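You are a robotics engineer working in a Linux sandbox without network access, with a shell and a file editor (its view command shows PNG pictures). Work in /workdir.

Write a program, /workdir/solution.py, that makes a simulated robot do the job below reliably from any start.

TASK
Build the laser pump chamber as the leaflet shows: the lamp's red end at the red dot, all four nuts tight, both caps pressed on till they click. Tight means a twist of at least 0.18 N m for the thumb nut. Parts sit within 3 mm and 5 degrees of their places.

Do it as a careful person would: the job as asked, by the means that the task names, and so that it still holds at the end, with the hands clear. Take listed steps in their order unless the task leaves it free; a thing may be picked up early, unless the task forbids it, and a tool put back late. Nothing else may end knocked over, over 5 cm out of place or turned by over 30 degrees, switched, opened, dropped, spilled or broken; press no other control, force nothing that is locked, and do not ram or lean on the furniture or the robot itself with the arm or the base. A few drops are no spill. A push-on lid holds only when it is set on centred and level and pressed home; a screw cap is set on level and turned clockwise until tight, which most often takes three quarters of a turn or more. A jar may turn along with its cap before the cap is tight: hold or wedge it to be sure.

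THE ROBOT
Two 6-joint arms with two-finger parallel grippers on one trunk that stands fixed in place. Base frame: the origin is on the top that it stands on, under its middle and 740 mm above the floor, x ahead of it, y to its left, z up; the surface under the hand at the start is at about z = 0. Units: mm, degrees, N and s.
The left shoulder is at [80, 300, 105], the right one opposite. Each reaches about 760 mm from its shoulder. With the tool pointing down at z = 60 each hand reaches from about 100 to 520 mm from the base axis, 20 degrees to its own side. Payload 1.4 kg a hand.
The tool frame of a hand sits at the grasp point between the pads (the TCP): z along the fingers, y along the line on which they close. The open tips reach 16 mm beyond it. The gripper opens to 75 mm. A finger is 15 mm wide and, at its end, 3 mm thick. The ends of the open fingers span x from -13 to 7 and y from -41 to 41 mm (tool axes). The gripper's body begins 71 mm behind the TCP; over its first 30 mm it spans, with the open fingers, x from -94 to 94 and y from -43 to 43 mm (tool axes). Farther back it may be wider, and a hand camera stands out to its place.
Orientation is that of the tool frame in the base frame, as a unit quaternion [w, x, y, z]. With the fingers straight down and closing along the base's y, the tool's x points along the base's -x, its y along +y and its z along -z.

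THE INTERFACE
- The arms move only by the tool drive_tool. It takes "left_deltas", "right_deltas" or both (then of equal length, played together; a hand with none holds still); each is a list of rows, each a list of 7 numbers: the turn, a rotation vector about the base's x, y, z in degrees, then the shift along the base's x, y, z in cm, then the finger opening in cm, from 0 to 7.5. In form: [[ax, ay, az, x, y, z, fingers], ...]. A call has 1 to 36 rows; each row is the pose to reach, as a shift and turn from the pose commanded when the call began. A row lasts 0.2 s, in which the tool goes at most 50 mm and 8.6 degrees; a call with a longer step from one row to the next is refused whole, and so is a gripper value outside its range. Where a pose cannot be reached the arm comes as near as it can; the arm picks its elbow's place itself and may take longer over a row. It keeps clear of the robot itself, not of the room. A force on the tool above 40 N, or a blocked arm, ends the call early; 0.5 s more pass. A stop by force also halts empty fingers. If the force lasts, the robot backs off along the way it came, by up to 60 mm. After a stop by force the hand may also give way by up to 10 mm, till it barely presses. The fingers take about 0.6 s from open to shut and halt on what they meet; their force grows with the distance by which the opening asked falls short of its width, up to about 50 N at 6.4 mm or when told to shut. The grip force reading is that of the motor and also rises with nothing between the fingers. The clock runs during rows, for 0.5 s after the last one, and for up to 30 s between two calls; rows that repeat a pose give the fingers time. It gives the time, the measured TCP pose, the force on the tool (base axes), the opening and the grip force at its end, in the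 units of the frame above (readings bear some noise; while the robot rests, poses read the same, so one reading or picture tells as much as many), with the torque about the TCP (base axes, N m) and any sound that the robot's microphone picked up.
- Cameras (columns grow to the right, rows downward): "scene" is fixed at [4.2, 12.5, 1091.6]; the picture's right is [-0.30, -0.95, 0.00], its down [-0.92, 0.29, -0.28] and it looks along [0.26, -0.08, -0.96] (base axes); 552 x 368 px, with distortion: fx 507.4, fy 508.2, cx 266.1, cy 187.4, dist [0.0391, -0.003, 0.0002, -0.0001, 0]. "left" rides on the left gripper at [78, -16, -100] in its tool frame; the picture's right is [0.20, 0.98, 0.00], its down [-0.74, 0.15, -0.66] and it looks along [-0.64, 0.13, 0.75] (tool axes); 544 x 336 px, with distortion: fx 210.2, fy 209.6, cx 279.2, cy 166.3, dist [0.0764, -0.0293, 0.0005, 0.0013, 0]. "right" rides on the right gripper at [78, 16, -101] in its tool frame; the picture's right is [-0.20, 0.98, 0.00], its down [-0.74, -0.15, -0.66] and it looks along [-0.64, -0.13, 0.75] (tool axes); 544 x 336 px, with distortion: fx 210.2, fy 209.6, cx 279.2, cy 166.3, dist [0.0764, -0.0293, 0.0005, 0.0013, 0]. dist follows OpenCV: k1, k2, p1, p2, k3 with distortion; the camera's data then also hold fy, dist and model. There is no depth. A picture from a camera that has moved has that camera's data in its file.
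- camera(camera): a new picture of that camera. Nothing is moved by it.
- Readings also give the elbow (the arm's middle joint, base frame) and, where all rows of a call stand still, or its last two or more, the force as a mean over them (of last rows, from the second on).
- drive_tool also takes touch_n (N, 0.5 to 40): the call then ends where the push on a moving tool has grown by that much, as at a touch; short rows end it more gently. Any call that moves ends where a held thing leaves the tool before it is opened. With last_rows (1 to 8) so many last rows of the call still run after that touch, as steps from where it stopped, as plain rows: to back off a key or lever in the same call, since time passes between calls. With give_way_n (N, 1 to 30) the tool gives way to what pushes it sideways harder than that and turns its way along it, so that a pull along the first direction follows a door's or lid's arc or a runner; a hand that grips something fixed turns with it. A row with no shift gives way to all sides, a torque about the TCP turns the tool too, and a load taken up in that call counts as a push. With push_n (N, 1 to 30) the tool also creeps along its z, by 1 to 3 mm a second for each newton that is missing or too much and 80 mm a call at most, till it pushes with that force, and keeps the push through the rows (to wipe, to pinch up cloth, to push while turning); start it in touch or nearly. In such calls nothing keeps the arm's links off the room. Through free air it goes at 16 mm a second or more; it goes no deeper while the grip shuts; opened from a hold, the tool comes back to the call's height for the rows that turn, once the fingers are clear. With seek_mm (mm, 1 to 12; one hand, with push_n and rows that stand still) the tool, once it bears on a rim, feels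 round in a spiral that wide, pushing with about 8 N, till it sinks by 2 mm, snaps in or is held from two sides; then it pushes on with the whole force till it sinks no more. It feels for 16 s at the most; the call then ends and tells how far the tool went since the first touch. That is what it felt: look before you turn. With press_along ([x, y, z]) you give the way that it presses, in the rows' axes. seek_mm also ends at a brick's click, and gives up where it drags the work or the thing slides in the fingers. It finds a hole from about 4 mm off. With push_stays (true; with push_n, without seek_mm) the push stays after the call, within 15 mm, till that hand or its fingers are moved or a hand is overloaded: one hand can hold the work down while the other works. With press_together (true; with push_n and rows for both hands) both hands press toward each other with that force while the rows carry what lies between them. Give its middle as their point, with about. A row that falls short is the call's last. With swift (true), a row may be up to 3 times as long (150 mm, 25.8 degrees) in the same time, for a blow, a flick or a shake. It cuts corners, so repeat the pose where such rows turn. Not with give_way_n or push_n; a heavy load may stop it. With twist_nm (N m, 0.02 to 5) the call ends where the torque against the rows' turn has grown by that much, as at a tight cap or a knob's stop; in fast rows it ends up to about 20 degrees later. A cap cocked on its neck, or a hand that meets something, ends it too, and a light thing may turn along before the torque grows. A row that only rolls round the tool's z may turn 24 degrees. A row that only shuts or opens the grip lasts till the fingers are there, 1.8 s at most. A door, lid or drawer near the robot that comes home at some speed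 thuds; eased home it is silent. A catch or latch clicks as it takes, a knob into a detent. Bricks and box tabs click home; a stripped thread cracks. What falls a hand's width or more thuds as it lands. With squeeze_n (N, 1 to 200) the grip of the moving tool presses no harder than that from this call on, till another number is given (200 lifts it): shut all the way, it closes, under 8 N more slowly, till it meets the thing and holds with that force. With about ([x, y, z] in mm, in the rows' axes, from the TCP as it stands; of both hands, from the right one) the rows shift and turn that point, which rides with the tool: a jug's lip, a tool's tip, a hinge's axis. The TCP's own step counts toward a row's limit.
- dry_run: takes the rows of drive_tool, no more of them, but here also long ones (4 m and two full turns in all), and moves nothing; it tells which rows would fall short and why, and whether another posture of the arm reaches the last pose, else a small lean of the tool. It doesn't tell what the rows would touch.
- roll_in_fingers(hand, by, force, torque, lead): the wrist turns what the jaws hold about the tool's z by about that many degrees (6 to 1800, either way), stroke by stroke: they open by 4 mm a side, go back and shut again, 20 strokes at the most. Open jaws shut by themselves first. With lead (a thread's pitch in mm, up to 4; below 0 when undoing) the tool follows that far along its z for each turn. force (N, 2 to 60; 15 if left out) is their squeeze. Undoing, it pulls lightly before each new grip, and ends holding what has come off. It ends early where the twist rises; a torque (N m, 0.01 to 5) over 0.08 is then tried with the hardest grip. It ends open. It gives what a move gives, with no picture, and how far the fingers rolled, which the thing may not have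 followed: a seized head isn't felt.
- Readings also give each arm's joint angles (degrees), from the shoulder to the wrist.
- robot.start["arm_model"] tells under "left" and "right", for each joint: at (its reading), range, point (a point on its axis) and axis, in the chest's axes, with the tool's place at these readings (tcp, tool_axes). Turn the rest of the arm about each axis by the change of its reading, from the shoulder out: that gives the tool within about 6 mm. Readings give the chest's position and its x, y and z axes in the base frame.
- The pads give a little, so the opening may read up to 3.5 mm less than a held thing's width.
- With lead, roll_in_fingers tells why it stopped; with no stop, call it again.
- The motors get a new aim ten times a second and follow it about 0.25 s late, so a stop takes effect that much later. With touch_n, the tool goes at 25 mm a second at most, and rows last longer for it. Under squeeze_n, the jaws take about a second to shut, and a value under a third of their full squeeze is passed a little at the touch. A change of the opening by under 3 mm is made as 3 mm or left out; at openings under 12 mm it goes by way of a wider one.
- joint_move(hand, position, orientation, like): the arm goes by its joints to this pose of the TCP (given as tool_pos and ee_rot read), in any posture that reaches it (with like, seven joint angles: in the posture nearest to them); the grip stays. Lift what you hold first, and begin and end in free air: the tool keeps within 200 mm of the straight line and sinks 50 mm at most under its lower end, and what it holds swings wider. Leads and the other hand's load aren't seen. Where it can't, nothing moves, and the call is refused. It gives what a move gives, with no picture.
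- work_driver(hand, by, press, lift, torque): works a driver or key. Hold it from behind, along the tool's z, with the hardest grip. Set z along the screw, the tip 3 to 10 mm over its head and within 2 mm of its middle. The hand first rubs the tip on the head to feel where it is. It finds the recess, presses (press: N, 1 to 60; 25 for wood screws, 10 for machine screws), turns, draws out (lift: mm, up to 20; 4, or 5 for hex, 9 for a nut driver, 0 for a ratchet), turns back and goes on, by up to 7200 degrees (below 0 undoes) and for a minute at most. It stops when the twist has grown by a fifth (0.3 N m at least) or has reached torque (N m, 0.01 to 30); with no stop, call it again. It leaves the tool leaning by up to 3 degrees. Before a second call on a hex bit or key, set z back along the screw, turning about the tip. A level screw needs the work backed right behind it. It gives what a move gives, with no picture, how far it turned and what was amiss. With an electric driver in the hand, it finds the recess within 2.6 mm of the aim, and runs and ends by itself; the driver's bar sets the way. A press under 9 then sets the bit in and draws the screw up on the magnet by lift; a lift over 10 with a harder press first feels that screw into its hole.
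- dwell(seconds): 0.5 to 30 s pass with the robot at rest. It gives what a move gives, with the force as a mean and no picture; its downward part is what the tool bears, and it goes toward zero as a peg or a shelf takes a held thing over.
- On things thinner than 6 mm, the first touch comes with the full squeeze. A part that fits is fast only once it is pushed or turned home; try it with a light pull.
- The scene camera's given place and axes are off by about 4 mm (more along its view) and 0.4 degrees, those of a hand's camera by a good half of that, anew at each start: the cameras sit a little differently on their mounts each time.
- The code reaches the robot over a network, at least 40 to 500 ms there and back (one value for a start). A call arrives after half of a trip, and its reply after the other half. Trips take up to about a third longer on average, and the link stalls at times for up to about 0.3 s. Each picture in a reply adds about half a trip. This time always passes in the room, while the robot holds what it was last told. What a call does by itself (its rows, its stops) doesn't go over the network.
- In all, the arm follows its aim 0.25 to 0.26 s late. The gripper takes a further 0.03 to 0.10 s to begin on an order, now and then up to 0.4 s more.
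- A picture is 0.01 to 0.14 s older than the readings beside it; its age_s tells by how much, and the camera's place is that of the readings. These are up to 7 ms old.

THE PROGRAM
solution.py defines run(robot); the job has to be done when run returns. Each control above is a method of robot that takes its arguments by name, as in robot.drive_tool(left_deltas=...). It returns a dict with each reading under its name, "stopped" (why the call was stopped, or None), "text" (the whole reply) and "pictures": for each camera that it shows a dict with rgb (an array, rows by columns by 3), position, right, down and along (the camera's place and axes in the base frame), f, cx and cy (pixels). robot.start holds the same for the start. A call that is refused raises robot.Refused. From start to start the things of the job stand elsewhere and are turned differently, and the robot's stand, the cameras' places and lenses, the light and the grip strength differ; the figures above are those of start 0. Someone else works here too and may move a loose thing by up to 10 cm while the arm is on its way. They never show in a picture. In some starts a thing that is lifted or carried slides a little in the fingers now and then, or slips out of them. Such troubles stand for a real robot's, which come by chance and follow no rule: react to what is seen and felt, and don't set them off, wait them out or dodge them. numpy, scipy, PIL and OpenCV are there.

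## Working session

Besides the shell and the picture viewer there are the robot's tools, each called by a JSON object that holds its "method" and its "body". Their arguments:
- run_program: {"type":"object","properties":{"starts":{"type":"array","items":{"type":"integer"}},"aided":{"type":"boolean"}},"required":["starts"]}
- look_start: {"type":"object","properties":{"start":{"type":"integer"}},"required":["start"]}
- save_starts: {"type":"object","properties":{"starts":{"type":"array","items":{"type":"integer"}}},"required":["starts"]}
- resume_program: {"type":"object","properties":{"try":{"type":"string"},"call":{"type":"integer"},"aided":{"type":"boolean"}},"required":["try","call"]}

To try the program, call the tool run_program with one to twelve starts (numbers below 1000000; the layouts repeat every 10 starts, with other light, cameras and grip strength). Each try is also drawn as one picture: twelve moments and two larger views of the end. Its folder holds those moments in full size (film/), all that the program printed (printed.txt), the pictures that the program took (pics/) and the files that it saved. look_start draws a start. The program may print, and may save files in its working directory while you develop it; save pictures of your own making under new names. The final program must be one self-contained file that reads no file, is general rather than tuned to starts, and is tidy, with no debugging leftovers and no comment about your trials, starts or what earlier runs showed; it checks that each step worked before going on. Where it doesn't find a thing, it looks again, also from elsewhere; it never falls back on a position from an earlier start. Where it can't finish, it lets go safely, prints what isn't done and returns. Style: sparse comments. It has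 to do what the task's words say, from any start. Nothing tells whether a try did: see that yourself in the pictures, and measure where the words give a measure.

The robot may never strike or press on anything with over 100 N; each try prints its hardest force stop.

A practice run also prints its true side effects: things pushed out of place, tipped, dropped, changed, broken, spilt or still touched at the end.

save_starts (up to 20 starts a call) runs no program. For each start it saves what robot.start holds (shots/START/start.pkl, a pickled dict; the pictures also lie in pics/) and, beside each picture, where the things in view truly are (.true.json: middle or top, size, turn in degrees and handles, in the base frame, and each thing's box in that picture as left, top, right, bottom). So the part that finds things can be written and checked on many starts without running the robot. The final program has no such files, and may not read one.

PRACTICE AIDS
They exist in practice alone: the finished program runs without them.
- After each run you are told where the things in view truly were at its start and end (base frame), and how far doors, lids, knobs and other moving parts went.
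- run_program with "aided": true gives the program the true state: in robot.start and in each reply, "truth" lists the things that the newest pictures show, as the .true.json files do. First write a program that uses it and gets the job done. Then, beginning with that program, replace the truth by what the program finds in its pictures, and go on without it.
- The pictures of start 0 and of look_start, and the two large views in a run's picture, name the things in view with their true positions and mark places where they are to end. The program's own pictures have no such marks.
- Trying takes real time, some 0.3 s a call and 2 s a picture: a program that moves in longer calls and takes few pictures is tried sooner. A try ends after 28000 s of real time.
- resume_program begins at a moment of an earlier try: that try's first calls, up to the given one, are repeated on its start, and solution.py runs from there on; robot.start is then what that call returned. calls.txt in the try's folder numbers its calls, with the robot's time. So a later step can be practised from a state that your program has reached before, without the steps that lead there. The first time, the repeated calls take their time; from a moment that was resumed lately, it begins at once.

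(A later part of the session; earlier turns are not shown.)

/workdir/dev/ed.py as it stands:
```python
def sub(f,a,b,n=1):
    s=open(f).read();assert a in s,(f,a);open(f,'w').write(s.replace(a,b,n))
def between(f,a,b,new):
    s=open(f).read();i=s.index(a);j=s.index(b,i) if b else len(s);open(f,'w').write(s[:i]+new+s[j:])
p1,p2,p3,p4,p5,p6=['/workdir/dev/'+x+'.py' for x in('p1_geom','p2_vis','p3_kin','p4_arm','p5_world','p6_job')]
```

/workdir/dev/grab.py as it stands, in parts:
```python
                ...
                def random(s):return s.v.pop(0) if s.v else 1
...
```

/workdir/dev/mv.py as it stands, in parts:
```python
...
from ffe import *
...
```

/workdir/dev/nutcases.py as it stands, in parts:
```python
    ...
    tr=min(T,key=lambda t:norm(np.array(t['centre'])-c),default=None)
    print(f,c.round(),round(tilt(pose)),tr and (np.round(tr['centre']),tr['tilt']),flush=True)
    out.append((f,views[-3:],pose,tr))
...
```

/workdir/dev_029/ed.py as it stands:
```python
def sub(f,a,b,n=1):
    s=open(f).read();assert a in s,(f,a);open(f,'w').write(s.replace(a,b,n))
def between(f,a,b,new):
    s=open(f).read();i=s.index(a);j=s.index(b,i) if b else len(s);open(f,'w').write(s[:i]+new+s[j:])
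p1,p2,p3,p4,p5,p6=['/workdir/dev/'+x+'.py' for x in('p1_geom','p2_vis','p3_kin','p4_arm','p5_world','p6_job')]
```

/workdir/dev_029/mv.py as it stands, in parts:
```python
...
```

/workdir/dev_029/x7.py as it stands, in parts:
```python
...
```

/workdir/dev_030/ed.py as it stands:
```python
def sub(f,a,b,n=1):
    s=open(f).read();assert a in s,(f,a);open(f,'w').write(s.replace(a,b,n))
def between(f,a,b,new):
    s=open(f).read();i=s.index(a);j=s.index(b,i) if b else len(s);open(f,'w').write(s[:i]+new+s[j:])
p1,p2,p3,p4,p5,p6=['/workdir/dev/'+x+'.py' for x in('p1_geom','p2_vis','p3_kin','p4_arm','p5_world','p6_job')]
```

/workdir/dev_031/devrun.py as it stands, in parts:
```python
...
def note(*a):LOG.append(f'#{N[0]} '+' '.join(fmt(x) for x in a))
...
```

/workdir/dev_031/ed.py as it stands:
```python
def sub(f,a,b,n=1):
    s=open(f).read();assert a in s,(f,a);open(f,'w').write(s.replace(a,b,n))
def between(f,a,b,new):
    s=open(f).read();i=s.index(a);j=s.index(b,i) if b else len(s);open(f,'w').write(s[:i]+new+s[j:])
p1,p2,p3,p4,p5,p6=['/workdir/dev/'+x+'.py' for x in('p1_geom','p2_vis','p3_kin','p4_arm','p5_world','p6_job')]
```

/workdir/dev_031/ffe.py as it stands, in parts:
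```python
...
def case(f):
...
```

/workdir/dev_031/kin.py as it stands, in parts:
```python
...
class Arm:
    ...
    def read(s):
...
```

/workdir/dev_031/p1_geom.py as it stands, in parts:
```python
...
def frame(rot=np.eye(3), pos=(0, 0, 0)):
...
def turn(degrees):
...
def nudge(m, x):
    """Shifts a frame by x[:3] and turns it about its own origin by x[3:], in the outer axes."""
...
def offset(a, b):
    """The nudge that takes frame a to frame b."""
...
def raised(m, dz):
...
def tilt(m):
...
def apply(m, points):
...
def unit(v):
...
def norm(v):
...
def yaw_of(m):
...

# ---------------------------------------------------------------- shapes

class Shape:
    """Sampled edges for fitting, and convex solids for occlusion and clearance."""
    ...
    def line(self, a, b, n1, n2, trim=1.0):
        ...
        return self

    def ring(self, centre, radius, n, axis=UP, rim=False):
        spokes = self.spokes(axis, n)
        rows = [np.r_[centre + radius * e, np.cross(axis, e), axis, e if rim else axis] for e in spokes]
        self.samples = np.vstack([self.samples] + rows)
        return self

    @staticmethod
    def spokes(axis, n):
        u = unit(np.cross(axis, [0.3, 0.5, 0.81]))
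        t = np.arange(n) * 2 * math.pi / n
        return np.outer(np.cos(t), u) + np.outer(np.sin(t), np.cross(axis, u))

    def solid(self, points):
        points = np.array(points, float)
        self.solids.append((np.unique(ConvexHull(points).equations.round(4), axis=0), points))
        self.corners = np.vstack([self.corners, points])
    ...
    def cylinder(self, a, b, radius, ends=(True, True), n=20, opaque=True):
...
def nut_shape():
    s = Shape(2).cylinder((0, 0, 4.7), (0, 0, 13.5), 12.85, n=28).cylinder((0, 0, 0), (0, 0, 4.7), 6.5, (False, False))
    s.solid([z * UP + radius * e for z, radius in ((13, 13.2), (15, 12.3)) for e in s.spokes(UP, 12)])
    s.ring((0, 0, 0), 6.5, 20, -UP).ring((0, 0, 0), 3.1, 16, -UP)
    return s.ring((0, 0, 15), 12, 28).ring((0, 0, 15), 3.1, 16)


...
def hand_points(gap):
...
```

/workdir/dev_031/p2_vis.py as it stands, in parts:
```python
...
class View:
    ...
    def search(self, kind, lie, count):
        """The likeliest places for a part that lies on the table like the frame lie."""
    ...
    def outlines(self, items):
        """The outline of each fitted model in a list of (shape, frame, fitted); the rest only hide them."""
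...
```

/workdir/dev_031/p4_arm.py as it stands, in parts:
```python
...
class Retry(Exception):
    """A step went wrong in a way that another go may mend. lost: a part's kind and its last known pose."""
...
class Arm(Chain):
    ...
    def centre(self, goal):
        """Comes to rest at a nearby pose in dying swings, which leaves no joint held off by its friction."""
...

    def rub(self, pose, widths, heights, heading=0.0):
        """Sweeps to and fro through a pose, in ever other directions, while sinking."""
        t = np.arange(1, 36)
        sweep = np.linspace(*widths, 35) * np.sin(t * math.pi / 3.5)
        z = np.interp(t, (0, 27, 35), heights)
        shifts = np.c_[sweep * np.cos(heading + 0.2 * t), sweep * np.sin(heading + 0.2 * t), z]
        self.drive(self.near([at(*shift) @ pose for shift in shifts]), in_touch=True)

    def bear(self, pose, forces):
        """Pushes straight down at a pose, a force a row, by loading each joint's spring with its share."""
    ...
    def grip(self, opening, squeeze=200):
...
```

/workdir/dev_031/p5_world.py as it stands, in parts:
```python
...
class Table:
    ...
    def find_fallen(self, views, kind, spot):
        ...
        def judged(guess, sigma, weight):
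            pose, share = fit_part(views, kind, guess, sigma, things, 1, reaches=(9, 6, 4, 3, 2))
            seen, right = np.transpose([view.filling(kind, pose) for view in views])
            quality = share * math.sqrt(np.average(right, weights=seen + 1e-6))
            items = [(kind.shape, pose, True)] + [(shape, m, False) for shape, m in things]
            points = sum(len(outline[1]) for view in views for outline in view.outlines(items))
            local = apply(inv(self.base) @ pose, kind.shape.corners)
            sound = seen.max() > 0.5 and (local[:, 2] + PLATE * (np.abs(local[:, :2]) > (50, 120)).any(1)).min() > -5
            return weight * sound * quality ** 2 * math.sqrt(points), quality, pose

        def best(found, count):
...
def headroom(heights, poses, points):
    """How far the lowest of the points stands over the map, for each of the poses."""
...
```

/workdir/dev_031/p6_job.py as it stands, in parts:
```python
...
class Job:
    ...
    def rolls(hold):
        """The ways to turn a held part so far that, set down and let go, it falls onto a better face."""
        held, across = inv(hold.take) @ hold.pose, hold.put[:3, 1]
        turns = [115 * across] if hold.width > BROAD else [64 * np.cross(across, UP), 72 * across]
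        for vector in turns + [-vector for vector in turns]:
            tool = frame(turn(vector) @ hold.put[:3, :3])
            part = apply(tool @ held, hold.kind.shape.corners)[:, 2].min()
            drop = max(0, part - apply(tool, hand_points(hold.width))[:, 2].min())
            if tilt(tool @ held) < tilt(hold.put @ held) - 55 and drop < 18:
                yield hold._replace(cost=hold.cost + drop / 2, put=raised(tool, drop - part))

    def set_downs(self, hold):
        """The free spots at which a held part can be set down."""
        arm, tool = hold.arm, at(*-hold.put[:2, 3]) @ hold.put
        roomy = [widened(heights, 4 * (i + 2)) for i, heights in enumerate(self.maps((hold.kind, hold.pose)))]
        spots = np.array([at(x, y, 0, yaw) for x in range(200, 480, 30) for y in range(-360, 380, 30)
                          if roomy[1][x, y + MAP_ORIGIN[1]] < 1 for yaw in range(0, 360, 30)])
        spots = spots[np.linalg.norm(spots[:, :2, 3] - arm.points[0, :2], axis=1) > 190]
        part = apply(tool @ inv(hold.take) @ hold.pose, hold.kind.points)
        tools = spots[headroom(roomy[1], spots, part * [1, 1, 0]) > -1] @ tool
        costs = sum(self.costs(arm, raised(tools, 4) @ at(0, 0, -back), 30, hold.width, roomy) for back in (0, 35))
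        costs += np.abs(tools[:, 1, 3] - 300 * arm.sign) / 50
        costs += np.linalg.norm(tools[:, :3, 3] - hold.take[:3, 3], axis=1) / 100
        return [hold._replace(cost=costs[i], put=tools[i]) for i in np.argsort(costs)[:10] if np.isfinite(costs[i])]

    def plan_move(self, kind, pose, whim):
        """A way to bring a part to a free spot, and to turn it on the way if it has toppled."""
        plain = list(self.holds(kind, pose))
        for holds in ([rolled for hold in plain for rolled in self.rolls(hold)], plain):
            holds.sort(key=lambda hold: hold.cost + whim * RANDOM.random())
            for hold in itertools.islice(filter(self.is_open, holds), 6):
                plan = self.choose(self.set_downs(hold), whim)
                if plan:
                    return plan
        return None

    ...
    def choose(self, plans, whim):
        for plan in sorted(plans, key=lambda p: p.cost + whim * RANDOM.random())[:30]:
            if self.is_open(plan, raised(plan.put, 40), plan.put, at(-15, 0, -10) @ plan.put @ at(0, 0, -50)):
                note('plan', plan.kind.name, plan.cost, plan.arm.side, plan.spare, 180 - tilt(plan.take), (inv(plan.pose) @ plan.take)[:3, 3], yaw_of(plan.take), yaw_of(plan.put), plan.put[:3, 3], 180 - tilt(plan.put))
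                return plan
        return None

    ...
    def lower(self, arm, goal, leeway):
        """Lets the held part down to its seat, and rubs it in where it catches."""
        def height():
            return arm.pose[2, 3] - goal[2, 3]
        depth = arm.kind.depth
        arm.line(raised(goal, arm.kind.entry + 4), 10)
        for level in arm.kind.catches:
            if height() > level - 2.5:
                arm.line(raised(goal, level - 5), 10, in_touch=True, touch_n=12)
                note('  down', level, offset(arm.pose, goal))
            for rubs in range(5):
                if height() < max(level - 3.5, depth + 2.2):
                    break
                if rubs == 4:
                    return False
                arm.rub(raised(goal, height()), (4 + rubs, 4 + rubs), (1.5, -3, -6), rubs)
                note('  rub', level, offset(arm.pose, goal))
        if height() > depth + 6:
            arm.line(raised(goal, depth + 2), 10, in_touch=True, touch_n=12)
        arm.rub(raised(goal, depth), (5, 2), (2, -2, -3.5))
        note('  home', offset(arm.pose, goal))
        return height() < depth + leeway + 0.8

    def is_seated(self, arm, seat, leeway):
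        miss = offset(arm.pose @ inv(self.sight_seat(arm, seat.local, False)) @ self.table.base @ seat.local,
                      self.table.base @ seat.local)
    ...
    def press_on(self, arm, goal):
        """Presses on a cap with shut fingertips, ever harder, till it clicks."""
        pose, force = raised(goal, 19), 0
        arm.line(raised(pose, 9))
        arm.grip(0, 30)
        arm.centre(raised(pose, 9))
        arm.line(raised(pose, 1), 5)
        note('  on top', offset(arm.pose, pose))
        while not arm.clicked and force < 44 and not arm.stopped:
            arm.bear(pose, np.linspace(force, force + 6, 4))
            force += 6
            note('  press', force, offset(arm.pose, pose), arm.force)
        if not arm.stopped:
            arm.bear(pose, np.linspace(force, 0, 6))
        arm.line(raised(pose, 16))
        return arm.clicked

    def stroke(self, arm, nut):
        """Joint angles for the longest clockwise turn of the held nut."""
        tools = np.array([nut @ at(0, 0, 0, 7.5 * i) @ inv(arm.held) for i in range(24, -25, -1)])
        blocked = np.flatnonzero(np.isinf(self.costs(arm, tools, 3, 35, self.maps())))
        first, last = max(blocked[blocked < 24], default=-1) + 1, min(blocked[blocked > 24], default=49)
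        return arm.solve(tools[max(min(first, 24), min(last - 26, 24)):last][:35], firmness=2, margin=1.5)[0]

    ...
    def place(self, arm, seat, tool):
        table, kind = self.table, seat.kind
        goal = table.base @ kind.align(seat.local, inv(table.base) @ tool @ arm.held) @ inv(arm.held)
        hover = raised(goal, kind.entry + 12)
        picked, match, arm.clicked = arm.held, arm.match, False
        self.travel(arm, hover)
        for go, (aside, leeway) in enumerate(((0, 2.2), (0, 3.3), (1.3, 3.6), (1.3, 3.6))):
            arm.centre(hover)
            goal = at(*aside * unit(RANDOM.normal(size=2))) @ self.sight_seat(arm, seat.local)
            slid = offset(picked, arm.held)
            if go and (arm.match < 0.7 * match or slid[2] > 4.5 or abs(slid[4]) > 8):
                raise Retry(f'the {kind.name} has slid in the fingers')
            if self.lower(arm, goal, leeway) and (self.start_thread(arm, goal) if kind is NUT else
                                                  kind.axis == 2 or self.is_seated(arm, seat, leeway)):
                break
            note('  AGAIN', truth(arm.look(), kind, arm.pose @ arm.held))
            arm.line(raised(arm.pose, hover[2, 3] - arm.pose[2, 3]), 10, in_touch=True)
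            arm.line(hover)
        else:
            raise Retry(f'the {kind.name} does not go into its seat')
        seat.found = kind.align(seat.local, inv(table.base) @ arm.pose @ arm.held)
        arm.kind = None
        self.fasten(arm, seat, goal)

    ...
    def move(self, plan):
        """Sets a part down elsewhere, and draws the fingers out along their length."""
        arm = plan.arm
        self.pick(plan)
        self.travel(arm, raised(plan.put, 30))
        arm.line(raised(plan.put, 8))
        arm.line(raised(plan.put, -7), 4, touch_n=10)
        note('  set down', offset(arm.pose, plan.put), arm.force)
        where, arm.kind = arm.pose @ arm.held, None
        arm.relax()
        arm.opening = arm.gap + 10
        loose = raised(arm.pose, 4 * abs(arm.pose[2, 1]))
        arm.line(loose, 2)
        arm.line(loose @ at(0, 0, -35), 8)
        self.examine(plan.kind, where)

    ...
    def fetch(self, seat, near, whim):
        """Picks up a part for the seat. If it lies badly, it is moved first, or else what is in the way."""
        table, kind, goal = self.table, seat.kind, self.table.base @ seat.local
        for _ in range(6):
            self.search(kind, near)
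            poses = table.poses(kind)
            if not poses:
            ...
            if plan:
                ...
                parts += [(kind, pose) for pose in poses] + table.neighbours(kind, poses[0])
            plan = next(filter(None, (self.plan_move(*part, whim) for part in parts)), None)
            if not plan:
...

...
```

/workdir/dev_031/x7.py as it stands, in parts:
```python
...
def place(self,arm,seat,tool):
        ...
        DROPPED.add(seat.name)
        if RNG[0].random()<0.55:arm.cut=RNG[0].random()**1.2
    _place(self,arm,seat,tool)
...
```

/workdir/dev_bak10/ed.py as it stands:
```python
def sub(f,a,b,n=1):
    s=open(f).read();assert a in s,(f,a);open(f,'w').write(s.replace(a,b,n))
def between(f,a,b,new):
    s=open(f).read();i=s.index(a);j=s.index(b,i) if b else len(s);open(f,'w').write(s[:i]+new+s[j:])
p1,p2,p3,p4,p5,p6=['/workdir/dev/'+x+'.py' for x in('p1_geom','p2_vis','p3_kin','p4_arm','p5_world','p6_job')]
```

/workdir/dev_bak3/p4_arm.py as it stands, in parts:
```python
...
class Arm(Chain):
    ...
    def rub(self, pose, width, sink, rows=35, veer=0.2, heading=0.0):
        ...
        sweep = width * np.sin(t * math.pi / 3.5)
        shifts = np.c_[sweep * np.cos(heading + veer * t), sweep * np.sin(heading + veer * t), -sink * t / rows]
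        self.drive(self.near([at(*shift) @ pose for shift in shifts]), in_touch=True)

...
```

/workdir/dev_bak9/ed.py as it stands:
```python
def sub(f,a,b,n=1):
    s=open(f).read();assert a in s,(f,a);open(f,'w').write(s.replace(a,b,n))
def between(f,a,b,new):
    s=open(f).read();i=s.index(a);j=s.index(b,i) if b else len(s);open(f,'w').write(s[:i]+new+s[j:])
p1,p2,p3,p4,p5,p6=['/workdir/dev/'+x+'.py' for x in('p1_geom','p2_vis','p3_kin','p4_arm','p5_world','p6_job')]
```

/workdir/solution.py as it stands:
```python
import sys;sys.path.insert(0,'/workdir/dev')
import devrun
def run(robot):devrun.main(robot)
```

```bash
cd /workdir && export OMP_NUM_THREADS=1 && sed -i 's/,flush=True//' dev/nutcases.py && time python3 dev/nutcases.py
```

```text
ff/027_63_642.pkl [327. -55.  77.] 1 (array([327., -54.,  77.]), 0)
ff/027_65_540.pkl [461. -17.   8.] 0 (array([463., -16.,   8.]), 0)
ff/027_66_1093.pkl [469. 303.  15.] 91 (array([465., 301.,  14.]), 108)
ff/027_66_858.pkl [ 439. -328.   10.] 90 None
ff/027_66_882.pkl [ 473. -300.    5.] 180 None
ff/027_66_906.pkl [ 477. -343.    5.] 180 None
ff/027_68_618.pkl [427. -38.  13.] 90 (array([422., -36.,  13.]), 90)
ff/027_69_596.pkl [467. -33.   7.] 0 (array([468., -31.,   8.]), 0)
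ff/029_60_479.pkl [ 366. -160.    7.] 0 (array([ 366., -160.,    8.]), 0)
ff/029_60_485.pkl [ 366. -160.    7.] 0 (array([ 366., -160.,    8.]), 0)
ff/029_62_470.pkl [465. -47.   7.] 0 (array([462., -47.,   8.]), 0)
ff/029_62_476.pkl [464. -47.   7.] 0 (array([462., -47.,   8.]), 0)
ff/031_100_1002.pkl [452. 339.   7.] 180 (array([445., 336.,   8.]), 180)
ff/031_100_1028.pkl [488. 333.   6.] 180 (array([472., 348.,  15.]), 113)
ff/031_100_1053.pkl [454. 358.   8.] 180 (array([439., 341.,  16.]), 115)
ff/031_100_1075.pkl [509. 348.   7.] 180 (array([501., 347.,   8.]), 180)
ff/031_100_1081.pkl [509. 347.   7.] 180 (array([501., 347.,   8.]), 180)
ff/031_100_1106.pkl [459. 359.   7.] 180 (array([451., 357.,   8.]), 180)
ff/031_100_1130.pkl [484. 340.   6.] 180 (array([476., 339.,   8.]), 180)
ff/031_100_1156.pkl [482. 337.   4.] 1 (array([474., 336.,   8.]), 180)
ff/031_100_303.pkl [435.  28.   6.] 180 (array([431.,  28.,   8.]), 180)
ff/031_100_311.pkl [435.  28.   7.] 180 (array([431.,  28.,   8.]), 180)
ff/031_100_641.pkl [485. 330.   6.] 180 (array([477., 329.,   8.]), 180)
ff/031_100_666.pkl [457. 362.   7.] 180 (array([439., 344.,  15.]), 114)
ff/031_100_690.pkl [453. 355.   8.] 180 (array([442., 340.,  15.]), 114)
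ff/031_100_714.pkl [455. 351.   8.] 180 (array([447., 349.,   8.]), 180)
ff/031_100_739.pkl [455. 350.   7.] 180 (array([442., 338.,  16.]), 114)
ff/031_100_762.pkl [457. 353.   7.] 180 (array([449., 351.,   8.]), 180)
ff/031_100_787.pkl [486. 339.   7.] 180 (array([479., 338.,   8.]), 180)
ff/031_100_811.pkl [487. 327.   7.] 180 (array([479., 325.,   8.]), 180)
ff/031_100_837.pkl [457. 355.   7.] 180 (array([448., 353.,   8.]), 180)
ff/031_100_861.pkl [481. 321.   6.] 180 (array([473., 320.,   8.]), 180)
ff/031_100_884.pkl [482. 340.   7.] 180 (array([474., 339.,   8.]), 180)
ff/031_100_908.pkl [454. 351.   8.] 180 (array([446., 348.,   8.]), 180)
ff/031_100_931.pkl [481. 321.   7.] 180 (array([469., 311.,  16.]), 114)
ff/031_100_953.pkl [465. 277.   6.] 180 (array([458., 275.,   8.]), 180)
ff/031_100_977.pkl [479. 185.   5.] 180 (array([471., 198.,  16.]), 114)
real	3m47.749s
user	3m42.739s
sys	0m3.725s
```

```bash
cd /workdir && export OMP_NUM_THREADS=1 && cat > dev/nutfit.py <<'E'
import sys,glob;sys.path.insert(0,'/workdir/dev')
from ffe import *
C=case('/workdir/hf/nuts.pk')
def near_ring(s,z,r,n):
    rows=[np.r_[z*UP+r*e,np.cross(UP,e),e,e] for e in s.spokes(UP,n)];s.samples=np.vstack([s.samples]+rows)
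def shape(rb=6.5,rh=3.1,zb=0,zr=None,nh=16,near=False,zl=4.7,rt=3.1):
    s = Shape(2).cylinder((0, 0, zl), (0, 0, 13.5), 12.85, n=28).cylinder((0, 0, zb), (0, 0, 4.7), rb, (False, False))
    s.solid([z * UP + radius * e for z, radius in ((13, 13.2), (15, 12.3)) for e in s.spokes(UP, 12)])
    if near:near_ring(s,zb,rb,20)
    else:s.ring((0, 0, zb), rb, 20, -UP)
    if zr:near_ring(s,zr,rb,20)
    s.ring((0, 0, zb), rh, nh, -UP)
    return s.ring((0, 0, 15), 12, 28).ring((0, 0, 15), rt, nh)
def judge(s,views,guess):
    x,share=fit(views,lambda x:[(s,nudge(guess,x),True)],[5,5,1.5,.7,.7,6],(9,6,4,3,2))
    m=nudge(guess,x);n=sum(len(o[1]) for v in views for o in v.outlines([(s,m,True)]))
    return share,share**2*n**.5,m[2,3]
def both(s,sel):
    R=[]
    for f,views,pose,tr in sel:
        c=apply(pose,NUT.middle);R.append([judge(s,views,at(c[0],c[1])@lie) for lie in (NUT.lies[0],NUT.lies[2])])
    return np.array(R)
down=[c for c in C if tilt(c[2])>150 or c[0].endswith('1156.pkl')];up=[c for c in C if tilt(c[2])<20 and '031' not in c[0] and c[2][2,3]<20]
def ev(**k):
    s=shape(**k);D,U=both(s,down),both(s,up)
    rd,ru=D[:,1,1]/D[:,0,1],U[:,0,1]/U[:,1,1]
    print(k,'down share',D[:,1,0].mean().round(2),'z',D[:,1,2].mean().round(1),'ratio',np.sort(rd)[:3].round(2),np.median(rd).round(2),'| up share',U[:,0,0].mean().round(2),'ratio',np.sort(ru).round(2))
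if __name__=='__main__':
    for a in sys.argv[1:]:ev(**eval(f'dict({a})'))
E
time python3 dev/nutfit.py "" near=1 near=1,rh=2.7 near=1,rh=2.7,rb=6 near=1,rh=2.7,rb=7 near=1,rh=2.7,zr=4 near=1,rh=2.7,zb=.5 near=1,rh=2.7,zb=-.5 near=1,rh=2.7,nh=32 near=1,rh=2.4 near=1,rh=2.7,zl=5.3 near=1,rh=2.7,rt=2.7
```

```text
{} down share 0.61 z 14.3 ratio [0.98 0.99 1.  ] 1.08 | up share 0.66 ratio [1.99 2.38 2.74 2.84 2.88 3.06]
{'near': 1} down share 0.67 z 14.3 ratio [1.11 1.11 1.13] 1.23 | up share 0.66 ratio [1.77 2.06 2.21 2.28 2.42 2.46]
{'near': 1, 'rh': 2.7} down share 0.68 z 14.3 ratio [1.11 1.12 1.17] 1.31 | up share 0.66 ratio [1.74 2.02 2.17 2.3  2.44 2.46]
{'near': 1, 'rh': 2.7, 'rb': 6} down share 0.67 z 14.3 ratio [1.03 1.03 1.12] 1.27 | up share 0.66 ratio [1.67 2.01 2.04 2.15 2.29 2.32]
{'near': 1, 'rh': 2.7, 'rb': 7} down share 0.67 z 14.4 ratio [1.06 1.07 1.13] 1.25 | up share 0.66 ratio [1.81 2.06 2.33 2.4  2.45 2.49]
{'near': 1, 'rh': 2.7, 'zr': 4} down share 0.67 z 14.4 ratio [1.16 1.17 1.17] 1.33 | up share 0.66 ratio [2.03 2.35 2.53 2.67 2.75 2.84]
{'near': 1, 'rh': 2.7, 'zb': 0.5} down share 0.67 z 14.5 ratio [1.09 1.09 1.11] 1.23 | up share 0.66 ratio [1.8  1.93 2.16 2.2  2.29 2.29]
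{'near': 1, 'rh': 2.7, 'zb': -0.5} down share 0.68 z 14.1 ratio [1.11 1.12 1.16] 1.32 | up share 0.66 ratio [1.75 2.21 2.3  2.33 2.43 2.6 ]
{'near': 1, 'rh': 2.7, 'nh': 32} down share 0.7 z 14.4 ratio [1.16 1.25 1.38] 1.63 | up share 0.68 ratio [1.68 2.2  2.53 2.83 2.87 3.12]
{'near': 1, 'rh': 2.4} down share 0.68 z 14.3 ratio [1.04 1.05 1.13] 1.29 | up share 0.66 ratio [1.7  2.08 2.13 2.3  2.36 2.41]
{'near': 1, 'rh': 2.7, 'zl': 5.3} down share 0.69 z 14.6 ratio [1.12 1.13 1.18] 1.35 | up share 0.66 ratio [1.73 2.21 2.22 2.27 2.4  2.5 ]
{'near': 1, 'rh': 2.7, 'rt': 2.7} down share 0.68 z 14.3 ratio [1.11 1.12 1.17] 1.33 | up share 0.66 ratio [1.79 2.   2.2  2.3  2.41 2.48]
real	0m14.458s
user	0m14.211s
sys	0m0.228s
```

```bash
cd /workdir && export OMP_NUM_THREADS=1 && cat > /tmp/e1.py <<'E'
exec(open('/workdir/dev/ed.py').read())
# nut underside
sub(p1,'''    s.ring((0, 0, 0), 6.5, 20, -UP).ring((0, 0, 0), 3.1, 16, -UP)
''','''    s.girdle(0, 6.5, 20).girdle(4, 6.5, 20).ring((0, 0, 0), 2.7, 32, -UP)
''')
sub(p1,'''    @staticmethod
    def spokes(''','''    def girdle(self, z, radius, n):
        """A ring that shows on its near side alone."""
        rows = [np.r_[z * UP + radius * e, np.cross(UP, e), e, e] for e in self.spokes(UP, n)]
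        self.samples = np.vstack([self.samples] + rows)
        return self

    @staticmethod
    def spokes(''')
sub(p5,'''            sound = seen.max() > 0.5 and (local[:, 2] + PLATE * (np.abs(local[:, :2]) > (50, 120)).any(1)).min() > -5
            return weight * sound * quality ** 2 * math.sqrt(points), quality, pose
''','''            sunk = -(local[:, 2] + PLATE * (np.abs(local[:, :2]) > (50, 120)).any(1)).min(initial=0)
            weight *= (seen.max() > 0.5 and sunk < 5) / (1 + sunk ** 2 / 50)
            return weight * quality ** 2 * math.sqrt(points), quality, pose
''')
sub(p1,'''# ---------------------------------------------------------------- shapes
''','''def drawn_back(tool, by):
    """Draws a tool pose back along the fingers, but nearly level if one finger lies under the other."""
    return at(*-by * unit(tool[:3, 2] * [1, 1, 1 - 0.9 * abs(tool[2, 1])])) @ tool


# ---------------------------------------------------------------- shapes
''')
# rolls
between(p6,'''        held, across = inv(hold.take) @ hold.pose, hold.put[:3, 1]''','''    def set_downs''','''        held, across = inv(hold.take) @ hold.pose, hold.put[:3, 1]
        points = apply(held, hold.kind.shape.corners)
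        tipping = math.degrees(math.atan2(hold.width, np.ptp(apply(hold.put, points)[:, 2])))
        turns = [115 * across] if hold.width > BROAD else [64 * np.cross(across, UP), 72 * across, 85 * across]
        for vector in turns + [-vector for vector in turns]:
            tool = frame(turn(vector) @ hold.put[:3, :3])
            part = apply(tool, points)[:, 2].min()
            drop = max(0, part - apply(tool, hand_points(hold.width))[:, 2].min())
            if tilt(tool @ held) < tilt(hold.put @ held) - 55 and drop < 18:
                cost = hold.cost + drop / 2 + max(0, tipping + 22 - norm(vector))
                yield hold._replace(cost=cost, put=raised(tool, drop - part))

''')
sub(p6,'''        tools = spots[headroom(roomy[1], spots, part * [1, 1, 0]) > -1] @ tool
        costs = sum(self.costs(arm, raised(tools, 4) @ at(0, 0, -back), 30, hold.width, roomy) for back in (0, 35))
''','''        spots = spots[headroom(roomy[1], spots, part * [1, 1, 0]) > -1]
        costs = sum(self.costs(arm, raised(spots @ drawn_back(tool, by), 4), 30, hold.width, roomy) for by in (0, 35))
        tools = spots @ tool
''')
sub(p6,'filter(self.is_open, holds), 6)','filter(self.is_open, holds), 10)')
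sub(p6,'at(-15, 0, -10) @ plan.put @ at(0, 0, -50)','at(-15, 0, -5) @ drawn_back(plan.put, 50)')
sub(p6,'''        """Sets a part down elsewhere, and draws the fingers out along their length."""''','''        """Sets a part down elsewhere, and draws the fingers out from it."""''')
sub(p6,'raised(plan.put, -7), 4, touch_n=10)','raised(plan.put, -10), 4, touch_n=10)')
sub(p6,'''        arm.opening = arm.gap + 10
        loose = raised(arm.pose, 4 * abs(arm.pose[2, 1]))
        arm.line(loose, 2)
        arm.line(loose @ at(0, 0, -35), 8)
''','''        arm.grip(arm.gap + 8)
        arm.line(drawn_back(arm.pose, 35), 6)
''')
sub(p6,'''        for _ in range(6):
            self.search(kind, near)''','''        for moves in range(6):
            self.search(kind, near)''')
sub(p6,'self.plan_move(*part, whim) for part in parts','self.plan_move(*part, whim + 2 * moves) for part in parts')
sub(p6,"raise Retry(f'the {kind.name} does not go into its seat')","raise Retry(f'the {kind.name} does not go into its seat', (kind, self.origin), fell=True)")
# tubes
sub(p4,'def rub(self, pose, widths, heights, heading=0.0):','def rub(self, pose, widths, heights, heading=0.0, veer=0.2):')
sub(p4,'np.cos(heading + 0.2 * t), sweep * np.sin(heading + 0.2 * t)','np.cos(heading + veer * t), sweep * np.sin(heading + veer * t)')
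sub(p6,'''        note('  home', offset(arm.pose, goal))
''','''        note('  home', offset(arm.pose, goal))
        if arm.kind.axis == 1:  # an end cap may ride on a saddle
            arm.rub(goal, (11, 2), (-2, -3.5, -3.5), math.radians(90 + yaw_of(self.table.base)), veer=0)
            note('  along', offset(arm.pose, goal))
''')
# caps
between(p6,'''        pose, force = raised(goal, 19), 0''','''    def stroke''','''        top, force = raised(goal, 20), 3
        arm.line(raised(top, 8))
        arm.grip(0, 30)
        arm.centre(raised(top, 8))
        arm.line(raised(top, -6), 5)
        touch = raised(arm.pose, -1)
        note('  on top', offset(arm.pose, top), arm.force)
        while force < 45 and not (arm.clicked or arm.stopped) and norm(offset(arm.pose, raised(top, -2))[:3]) < 6.5:
            arm.bear(touch, np.linspace(force, force + 6, 4))
            force += 6
            note('  press', force, offset(arm.pose, top), arm.force)
        if not arm.stopped:
            arm.bear(touch, np.linspace(force, 0, 6))
        arm.line(raised(top, 15))
        return arm.clicked

''')
E
python3 /tmp/e1.py && grep -h -A8 "on top" runs/031_start9[0-5]/notes.txt | grep -E "on top|press" | cut -c1-110 | head -60
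```

```text
#678   on top [-0.3 0.2 -2.4 0.1 0.2 -0.2]
#679   press 6 [-0.8 -0.5 -0.3 -0.3 0.1 -0.1] [0.3 1.0 7.5]
#680   press 12 [-0.3 -0.8 0.5 -0.3 0.1 -0.2] [1.0 -1.0 11.7]
#681   press 18 [-0.0 -1.1 1.8 -0.4 0.0 -0.1] [2.3 -1.0 16.5]
#682   press 24 [-0.2 -1.0 3.7 -0.4 0.0 -0.1] [1.4 0.0 20.6]
#709   on top [-0.5 -0.6 -1.7 -0.1 -0.0 -0.0]
#710   press 6 [2.3 -1.4 1.2 -0.5 -0.8 0.3] [1.0 -1.5 7.8]
#711   press 12 [3.4 -1.9 3.2 -0.6 -1.1 0.3] [0.2 -0.2 10.6]
#712   press 18 [3.8 -1.7 5.8 -1.0 -1.5 0.3] [0.1 0.0 15.9]
#644   on top [-0.6 0.7 -3.1 0.2 0.2 -0.0]
#645   press 6 [-0.3 -0.6 -1.6 -0.2 0.0 -0.0] [-3.6 2.7 5.7]
#646   press 12 [-0.1 -0.7 -1.3 -0.2 0.0 0.1] [-0.1 -0.1 10.3]
#647   press 18 [-0.2 -0.8 -0.2 -0.3 -0.0 0.1] [-0.6 0.4 16.6]
#648   press 24 [0.5 -0.4 0.5 -0.1 -0.1 0.2] [0.3 0.8 22.9]
#677   on top [-0.8 0.3 -3.3 0.0 0.4 0.1]
#678   press 6 [5.0 2.7 4.5 0.9 -1.2 0.1] [-0.7 -0.9 4.8]
#679   press 12 [5.7 3.4 5.2 1.0 -1.2 0.1] [1.3 -0.4 9.5]
#680   press 18 [7.2 4.2 6.1 1.5 -1.7 0.1] [-0.5 -0.7 13.7]
#681   press 24 [8.5 5.5 9.8 1.9 -2.3 0.1] [1.2 0.8 19.8]
#677   on top [-0.4 -0.2 -2.4 0.1 0.3 0.2]
#678   press 6 [-1.0 -0.5 0.4 -0.2 0.3 0.1] [-1.2 -0.1 5.2]
#679   press 12 [-1.5 -0.8 1.0 -0.4 0.3 -0.0] [-2.4 0.6 10.2]
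#680   press 18 [-1.4 -1.1 1.7 -0.5 0.3 -0.0] [-0.8 1.0 17.2]
#681   press 24 [-1.7 -1.4 2.9 -0.7 0.3 0.1] [-0.6 -0.3 21.6]
#711   on top [-0.3 -0.4 -3.3 -0.1 0.3 0.0]
#712   press 6 [9.5 4.9 7.7 1.3 -2.5 0.1] [-0.7 -0.7 3.7]
#713   press 12 [11.5 6.3 9.3 1.7 -2.9 0.1] [0.7 0.3 6.9]
#714   press 18 [13.0 7.3 10.7 2.0 -3.3 -0.1] [0.1 1.2 11.9]
#715   press 24 [13.9 8.2 12.5 2.2 -3.5 -0.0] [0.3 1.6 18.2]
#733   on top [-0.8 0.4 -3.3 0.1 0.2 0.1]
#734   press 6 [-1.5 -0.8 2.0 -0.4 0.4 0.0] [0.9 -0.3 5.7]
#735   press 12 [-1.5 -0.9 3.3 -0.5 0.3 0.1] [-0.6 1.2 9.3]
#736   press 18 [-1.7 -1.4 4.3 -0.7 0.2 0.1] [-0.1 -0.6 16.0]
#737   press 24 [-1.6 -1.6 6.0 -0.7 0.3 0.1] [-1.2 0.4 19.7]
#765   on top [1.3 -0.0 -2.1 0.3 -0.0 0.1]
#766   press 6 [2.9 -1.2 0.2 0.1 -0.6 0.2] [0.4 -0.7 5.9]
#767   press 12 [4.0 -0.9 2.1 0.0 -1.1 0.3] [-0.7 0.4 9.7]
#768   press 18 [4.6 -1.5 4.1 -0.2 -1.3 0.3] [-0.1 -0.9 16.0]
#640   on top [-0.6 0.3 -2.6 0.3 0.4 0.0]
#641   press 6 [2.4 -2.0 2.2 -0.5 -0.6 -0.0] [0.6 -0.4 4.6]
#642   press 12 [2.6 -2.2 2.9 -0.6 -0.7 -0.0] [0.4 -1.2 10.6]
#643   press 18 [3.0 -2.3 4.0 -0.6 -0.9 -0.0] [0.2 0.1 13.4]
#644   press 24 [3.4 -2.5 5.7 -0.8 -1.1 0.0] [0.3 0.0 20.3]
#673   on top [-0.9 -1.1 -2.9 -0.2 -0.1 -0.1]
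#674   press 6 [5.8 3.1 5.9 0.9 -1.7 0.2] [0.8 -0.3 4.3]
#675   press 12 [6.4 3.9 6.6 1.2 -1.9 0.1] [0.9 1.1 8.2]
#676   press 18 [7.5 4.7 7.9 1.3 -2.0 0.3] [1.4 1.2 11.8]
#677   press 24 [8.2 5.5 9.7 1.6 -2.3 0.3] [0.6 0.4 19.4]
#736   on top [0.9 -0.7 -0.8 -0.1 -0.1 -0.1]
#737   press 6 [2.1 -1.9 1.8 -0.4 -0.4 0.0] [-0.5 0.7 6.1]
#738   press 12 [2.0 -2.3 2.8 -0.7 -0.5 -0.1] [0.3 0.4 9.7]
#739   press 18 [1.6 -2.9 4.2 -0.9 -0.5 -0.1] [-0.4 0.4 15.6]
#768   on top [-0.3 0.0 -2.5 -0.0 0.2 0.0]
#769   press 6 [10.2 4.7 7.6 1.3 -2.7 -0.2] [0.4 0.8 3.9]
#770   press 12 [11.7 5.0 9.2 1.5 -3.4 -0.1] [-0.5 -0.3 7.0]
#771   press 18 [13.5 5.7 10.5 1.6 -3.9 -0.0] [-0.1 -0.6 13.3]
#772   press 24 [16.1 7.1 13.8 2.0 -4.4 0.0] [0.6 1.1 18.3]
```

```bash
cd /workdir && export OMP_NUM_THREADS=1 && time (for f in 031_100_1156 031_100_311 031_100_977 027_66_882 027_68_618 029_64_59 029_67_678 029_67_702; do echo ff/$f.pkl; done | xargs -P2 -n4 python3 dev/mv.py 2>&1 | cut -c1-220)
```

```text
68_618 thumb  [420. -41.  13.] tilt90 direct 0 0 | plan  4.28 right 10 0.02 [-0.0 17.0 7.5] -64.73 -0.00 [440.0 -180.0 21.0] 64.00 [] 3s
64_59 saddle [ 347. -230.    8.] tilt90 direct 0 0 | plan  12.88 right 16 0.25 [0.0 17.0 12.0] 9.94 -60.00 [260.0 -300.0 22.2] 64.00 ['clamp'] 2s
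67_678 blue c [452. 139.  21.] tilt180 direct 0 0 | plan  5.95 left 16 0.43 [0.0 0.0 -2.2] -60.00 -60.00 [260.0 180.0 21.0] 64.00 [] 5s
67_702 blue c [472. 246.   8.] tilt90 direct 0 0 | plan  2.46 left 16 0.27 [0.0 17.0 10.7] 14.49 30.00 [470.0 270.0 21.0] 64.00 [] 4s
100_1156 thumb  [482. 338.  14.] tilt180 direct 0 0 | plan  3.21 left 16 37.89 [-8.5 -4.9 -5.5] -30.00 120.00 [470.0 330.0 24.6] 47.00 [] 4s
100_311 thumb  [435.  28.  15.] tilt180 direct 0 0 | plan  5.13 left 16 37.80 [4.9 -8.5 -5.5] -120.00 90.00 [470.0 240.0 24.6] 47.00 ['thumb nut'] 4s
100_977 thumb  [479. 185.  13.] tilt180 direct 0 0 | plan  3.04 left 16 37.98 [-7.0 -7.0 -5.5] -45.00 -105.00 [470.0 300.0 24.2] 47.00 [] 4s
66_882 thumb  [ 474. -300.   13.] tilt180 direct 0 0 | plan  2.77 right 16 37.80 [-9.9 0.0 -5.5] 0.00 120.00 [470.0 -300.0 24.6] 47.00 [] 4s
real	0m42.363s
user	1m15.041s
sys	0m0.583s
```

```bash
cd /workdir && export OMP_NUM_THREADS=1 && sed -i 's/raised(top, -2))\[:3\]) < 6.5:/raised(top, -2))[:3]) < 7:/' dev/p6_job.py && cp dev/x7.py dev/x8.py && sed -i 's/if RNG\[0\].random()<0.55:/if RNG[0].random()<(1 if seat.kind in (NUT,SADDLE) else 0.4):/' dev/x8.py && cat >> dev/x8.py <<'E'
_lower=Job.lower
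def lower(self,arm,goal,leeway):
    if arm.kind.axis==1 and leeway<3:
        d=3.0*(1 if RNG[0].random()<.5 else -1);note('SHIFT',d);goal=at(0,d)@goal
    return _lower(self,arm,goal,leeway)
Job.lower=lower
E
./ffe.sh 0 > /tmp/ffe_new.txt 2>&1 &
sleep 570; wc -l /tmp/ffe_new.txt
```

```text
104 /tmp/ffe_new.txt
```

```bash
cd /workdir && grep -E "thumb|NONE" /tmp/ffe_new.txt | cut -c1-100 | grep -v "031_100.*tilt180"; grep -c "031_100.*tilt180" /tmp/ffe_new.txt; python3 - <<'E'
import re
for l in open('/tmp/ffe_new.txt'):
    m=re.search(r'tilt(\d+) err\[(.*?)\] T \(.*\], (\d+)\)',l)
    if m and 'thumb' not in l and 'lamp' not in l and 'laser' not in l:
        e=[abs(float(x)) for x in m[2].split()]
        if abs(int(m[1])-int(m[3]))>12 or max(e)>7:print(l.strip())
E
echo "import sys;sys.path.insert(0,'/workdir/dev')
import devrun
def run(robot):devrun.main(robot,'/workdir/dev/x8.py')" > solution.py; cp -r dev dev_032
```

```text
027_63_642 thumb  q0.61 tilt1 err[ 0. -1. -0.] T ([327, -54, 77], 0) 8s
027_65_540 thumb  q0.56 tilt0 err[-2. -1.  0.] T ([463, -16, 8], 0) 3s
027_66_1093 thumb  q0.59 tilt91 err[3. 2. 1.] T ([465, 301, 14], 108) 5s
027_66_858 thumb  q0.52 tilt90 err[ 439. -328.   10.] T None 5s
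027_66_882 thumb  q0.57 tilt180 err[ 473. -300.    5.] T None 5s
027_66_906 thumb  q0.57 tilt180 err[ 477. -343.    5.] T None 5s
027_68_618 thumb  q0.52 tilt90 err[ 5. -2. -0.] T ([422, -36, 13], 90) 7s
027_69_596 thumb  q0.60 tilt0 err[-1. -2. -1.] T ([468, -31, 8], 0) 5s
029_60_479 thumb  q0.74 tilt0 err[ 0. -0. -1.] T ([366, -160, 8], 0) 6s
029_60_485 thumb  q0.69 tilt0 err[ 0.  0. -1.] T ([366, -160, 8], 0) 9s
029_62_470 thumb  q0.79 tilt180 err[ 2.  1. -2.] T ([453, -86, 8], 180) 7s
029_62_476 thumb  q0.67 tilt180 err[ 1.  1. -1.] T ([453, -86, 8], 180) 11s
029_67_778 orange NONE T ([384, -91, 118], 3) 8s
25
029_60_247 arched q0.69 tilt1 err[11.  0. -0.] T ([433, 342, 15], 0) 6s
```

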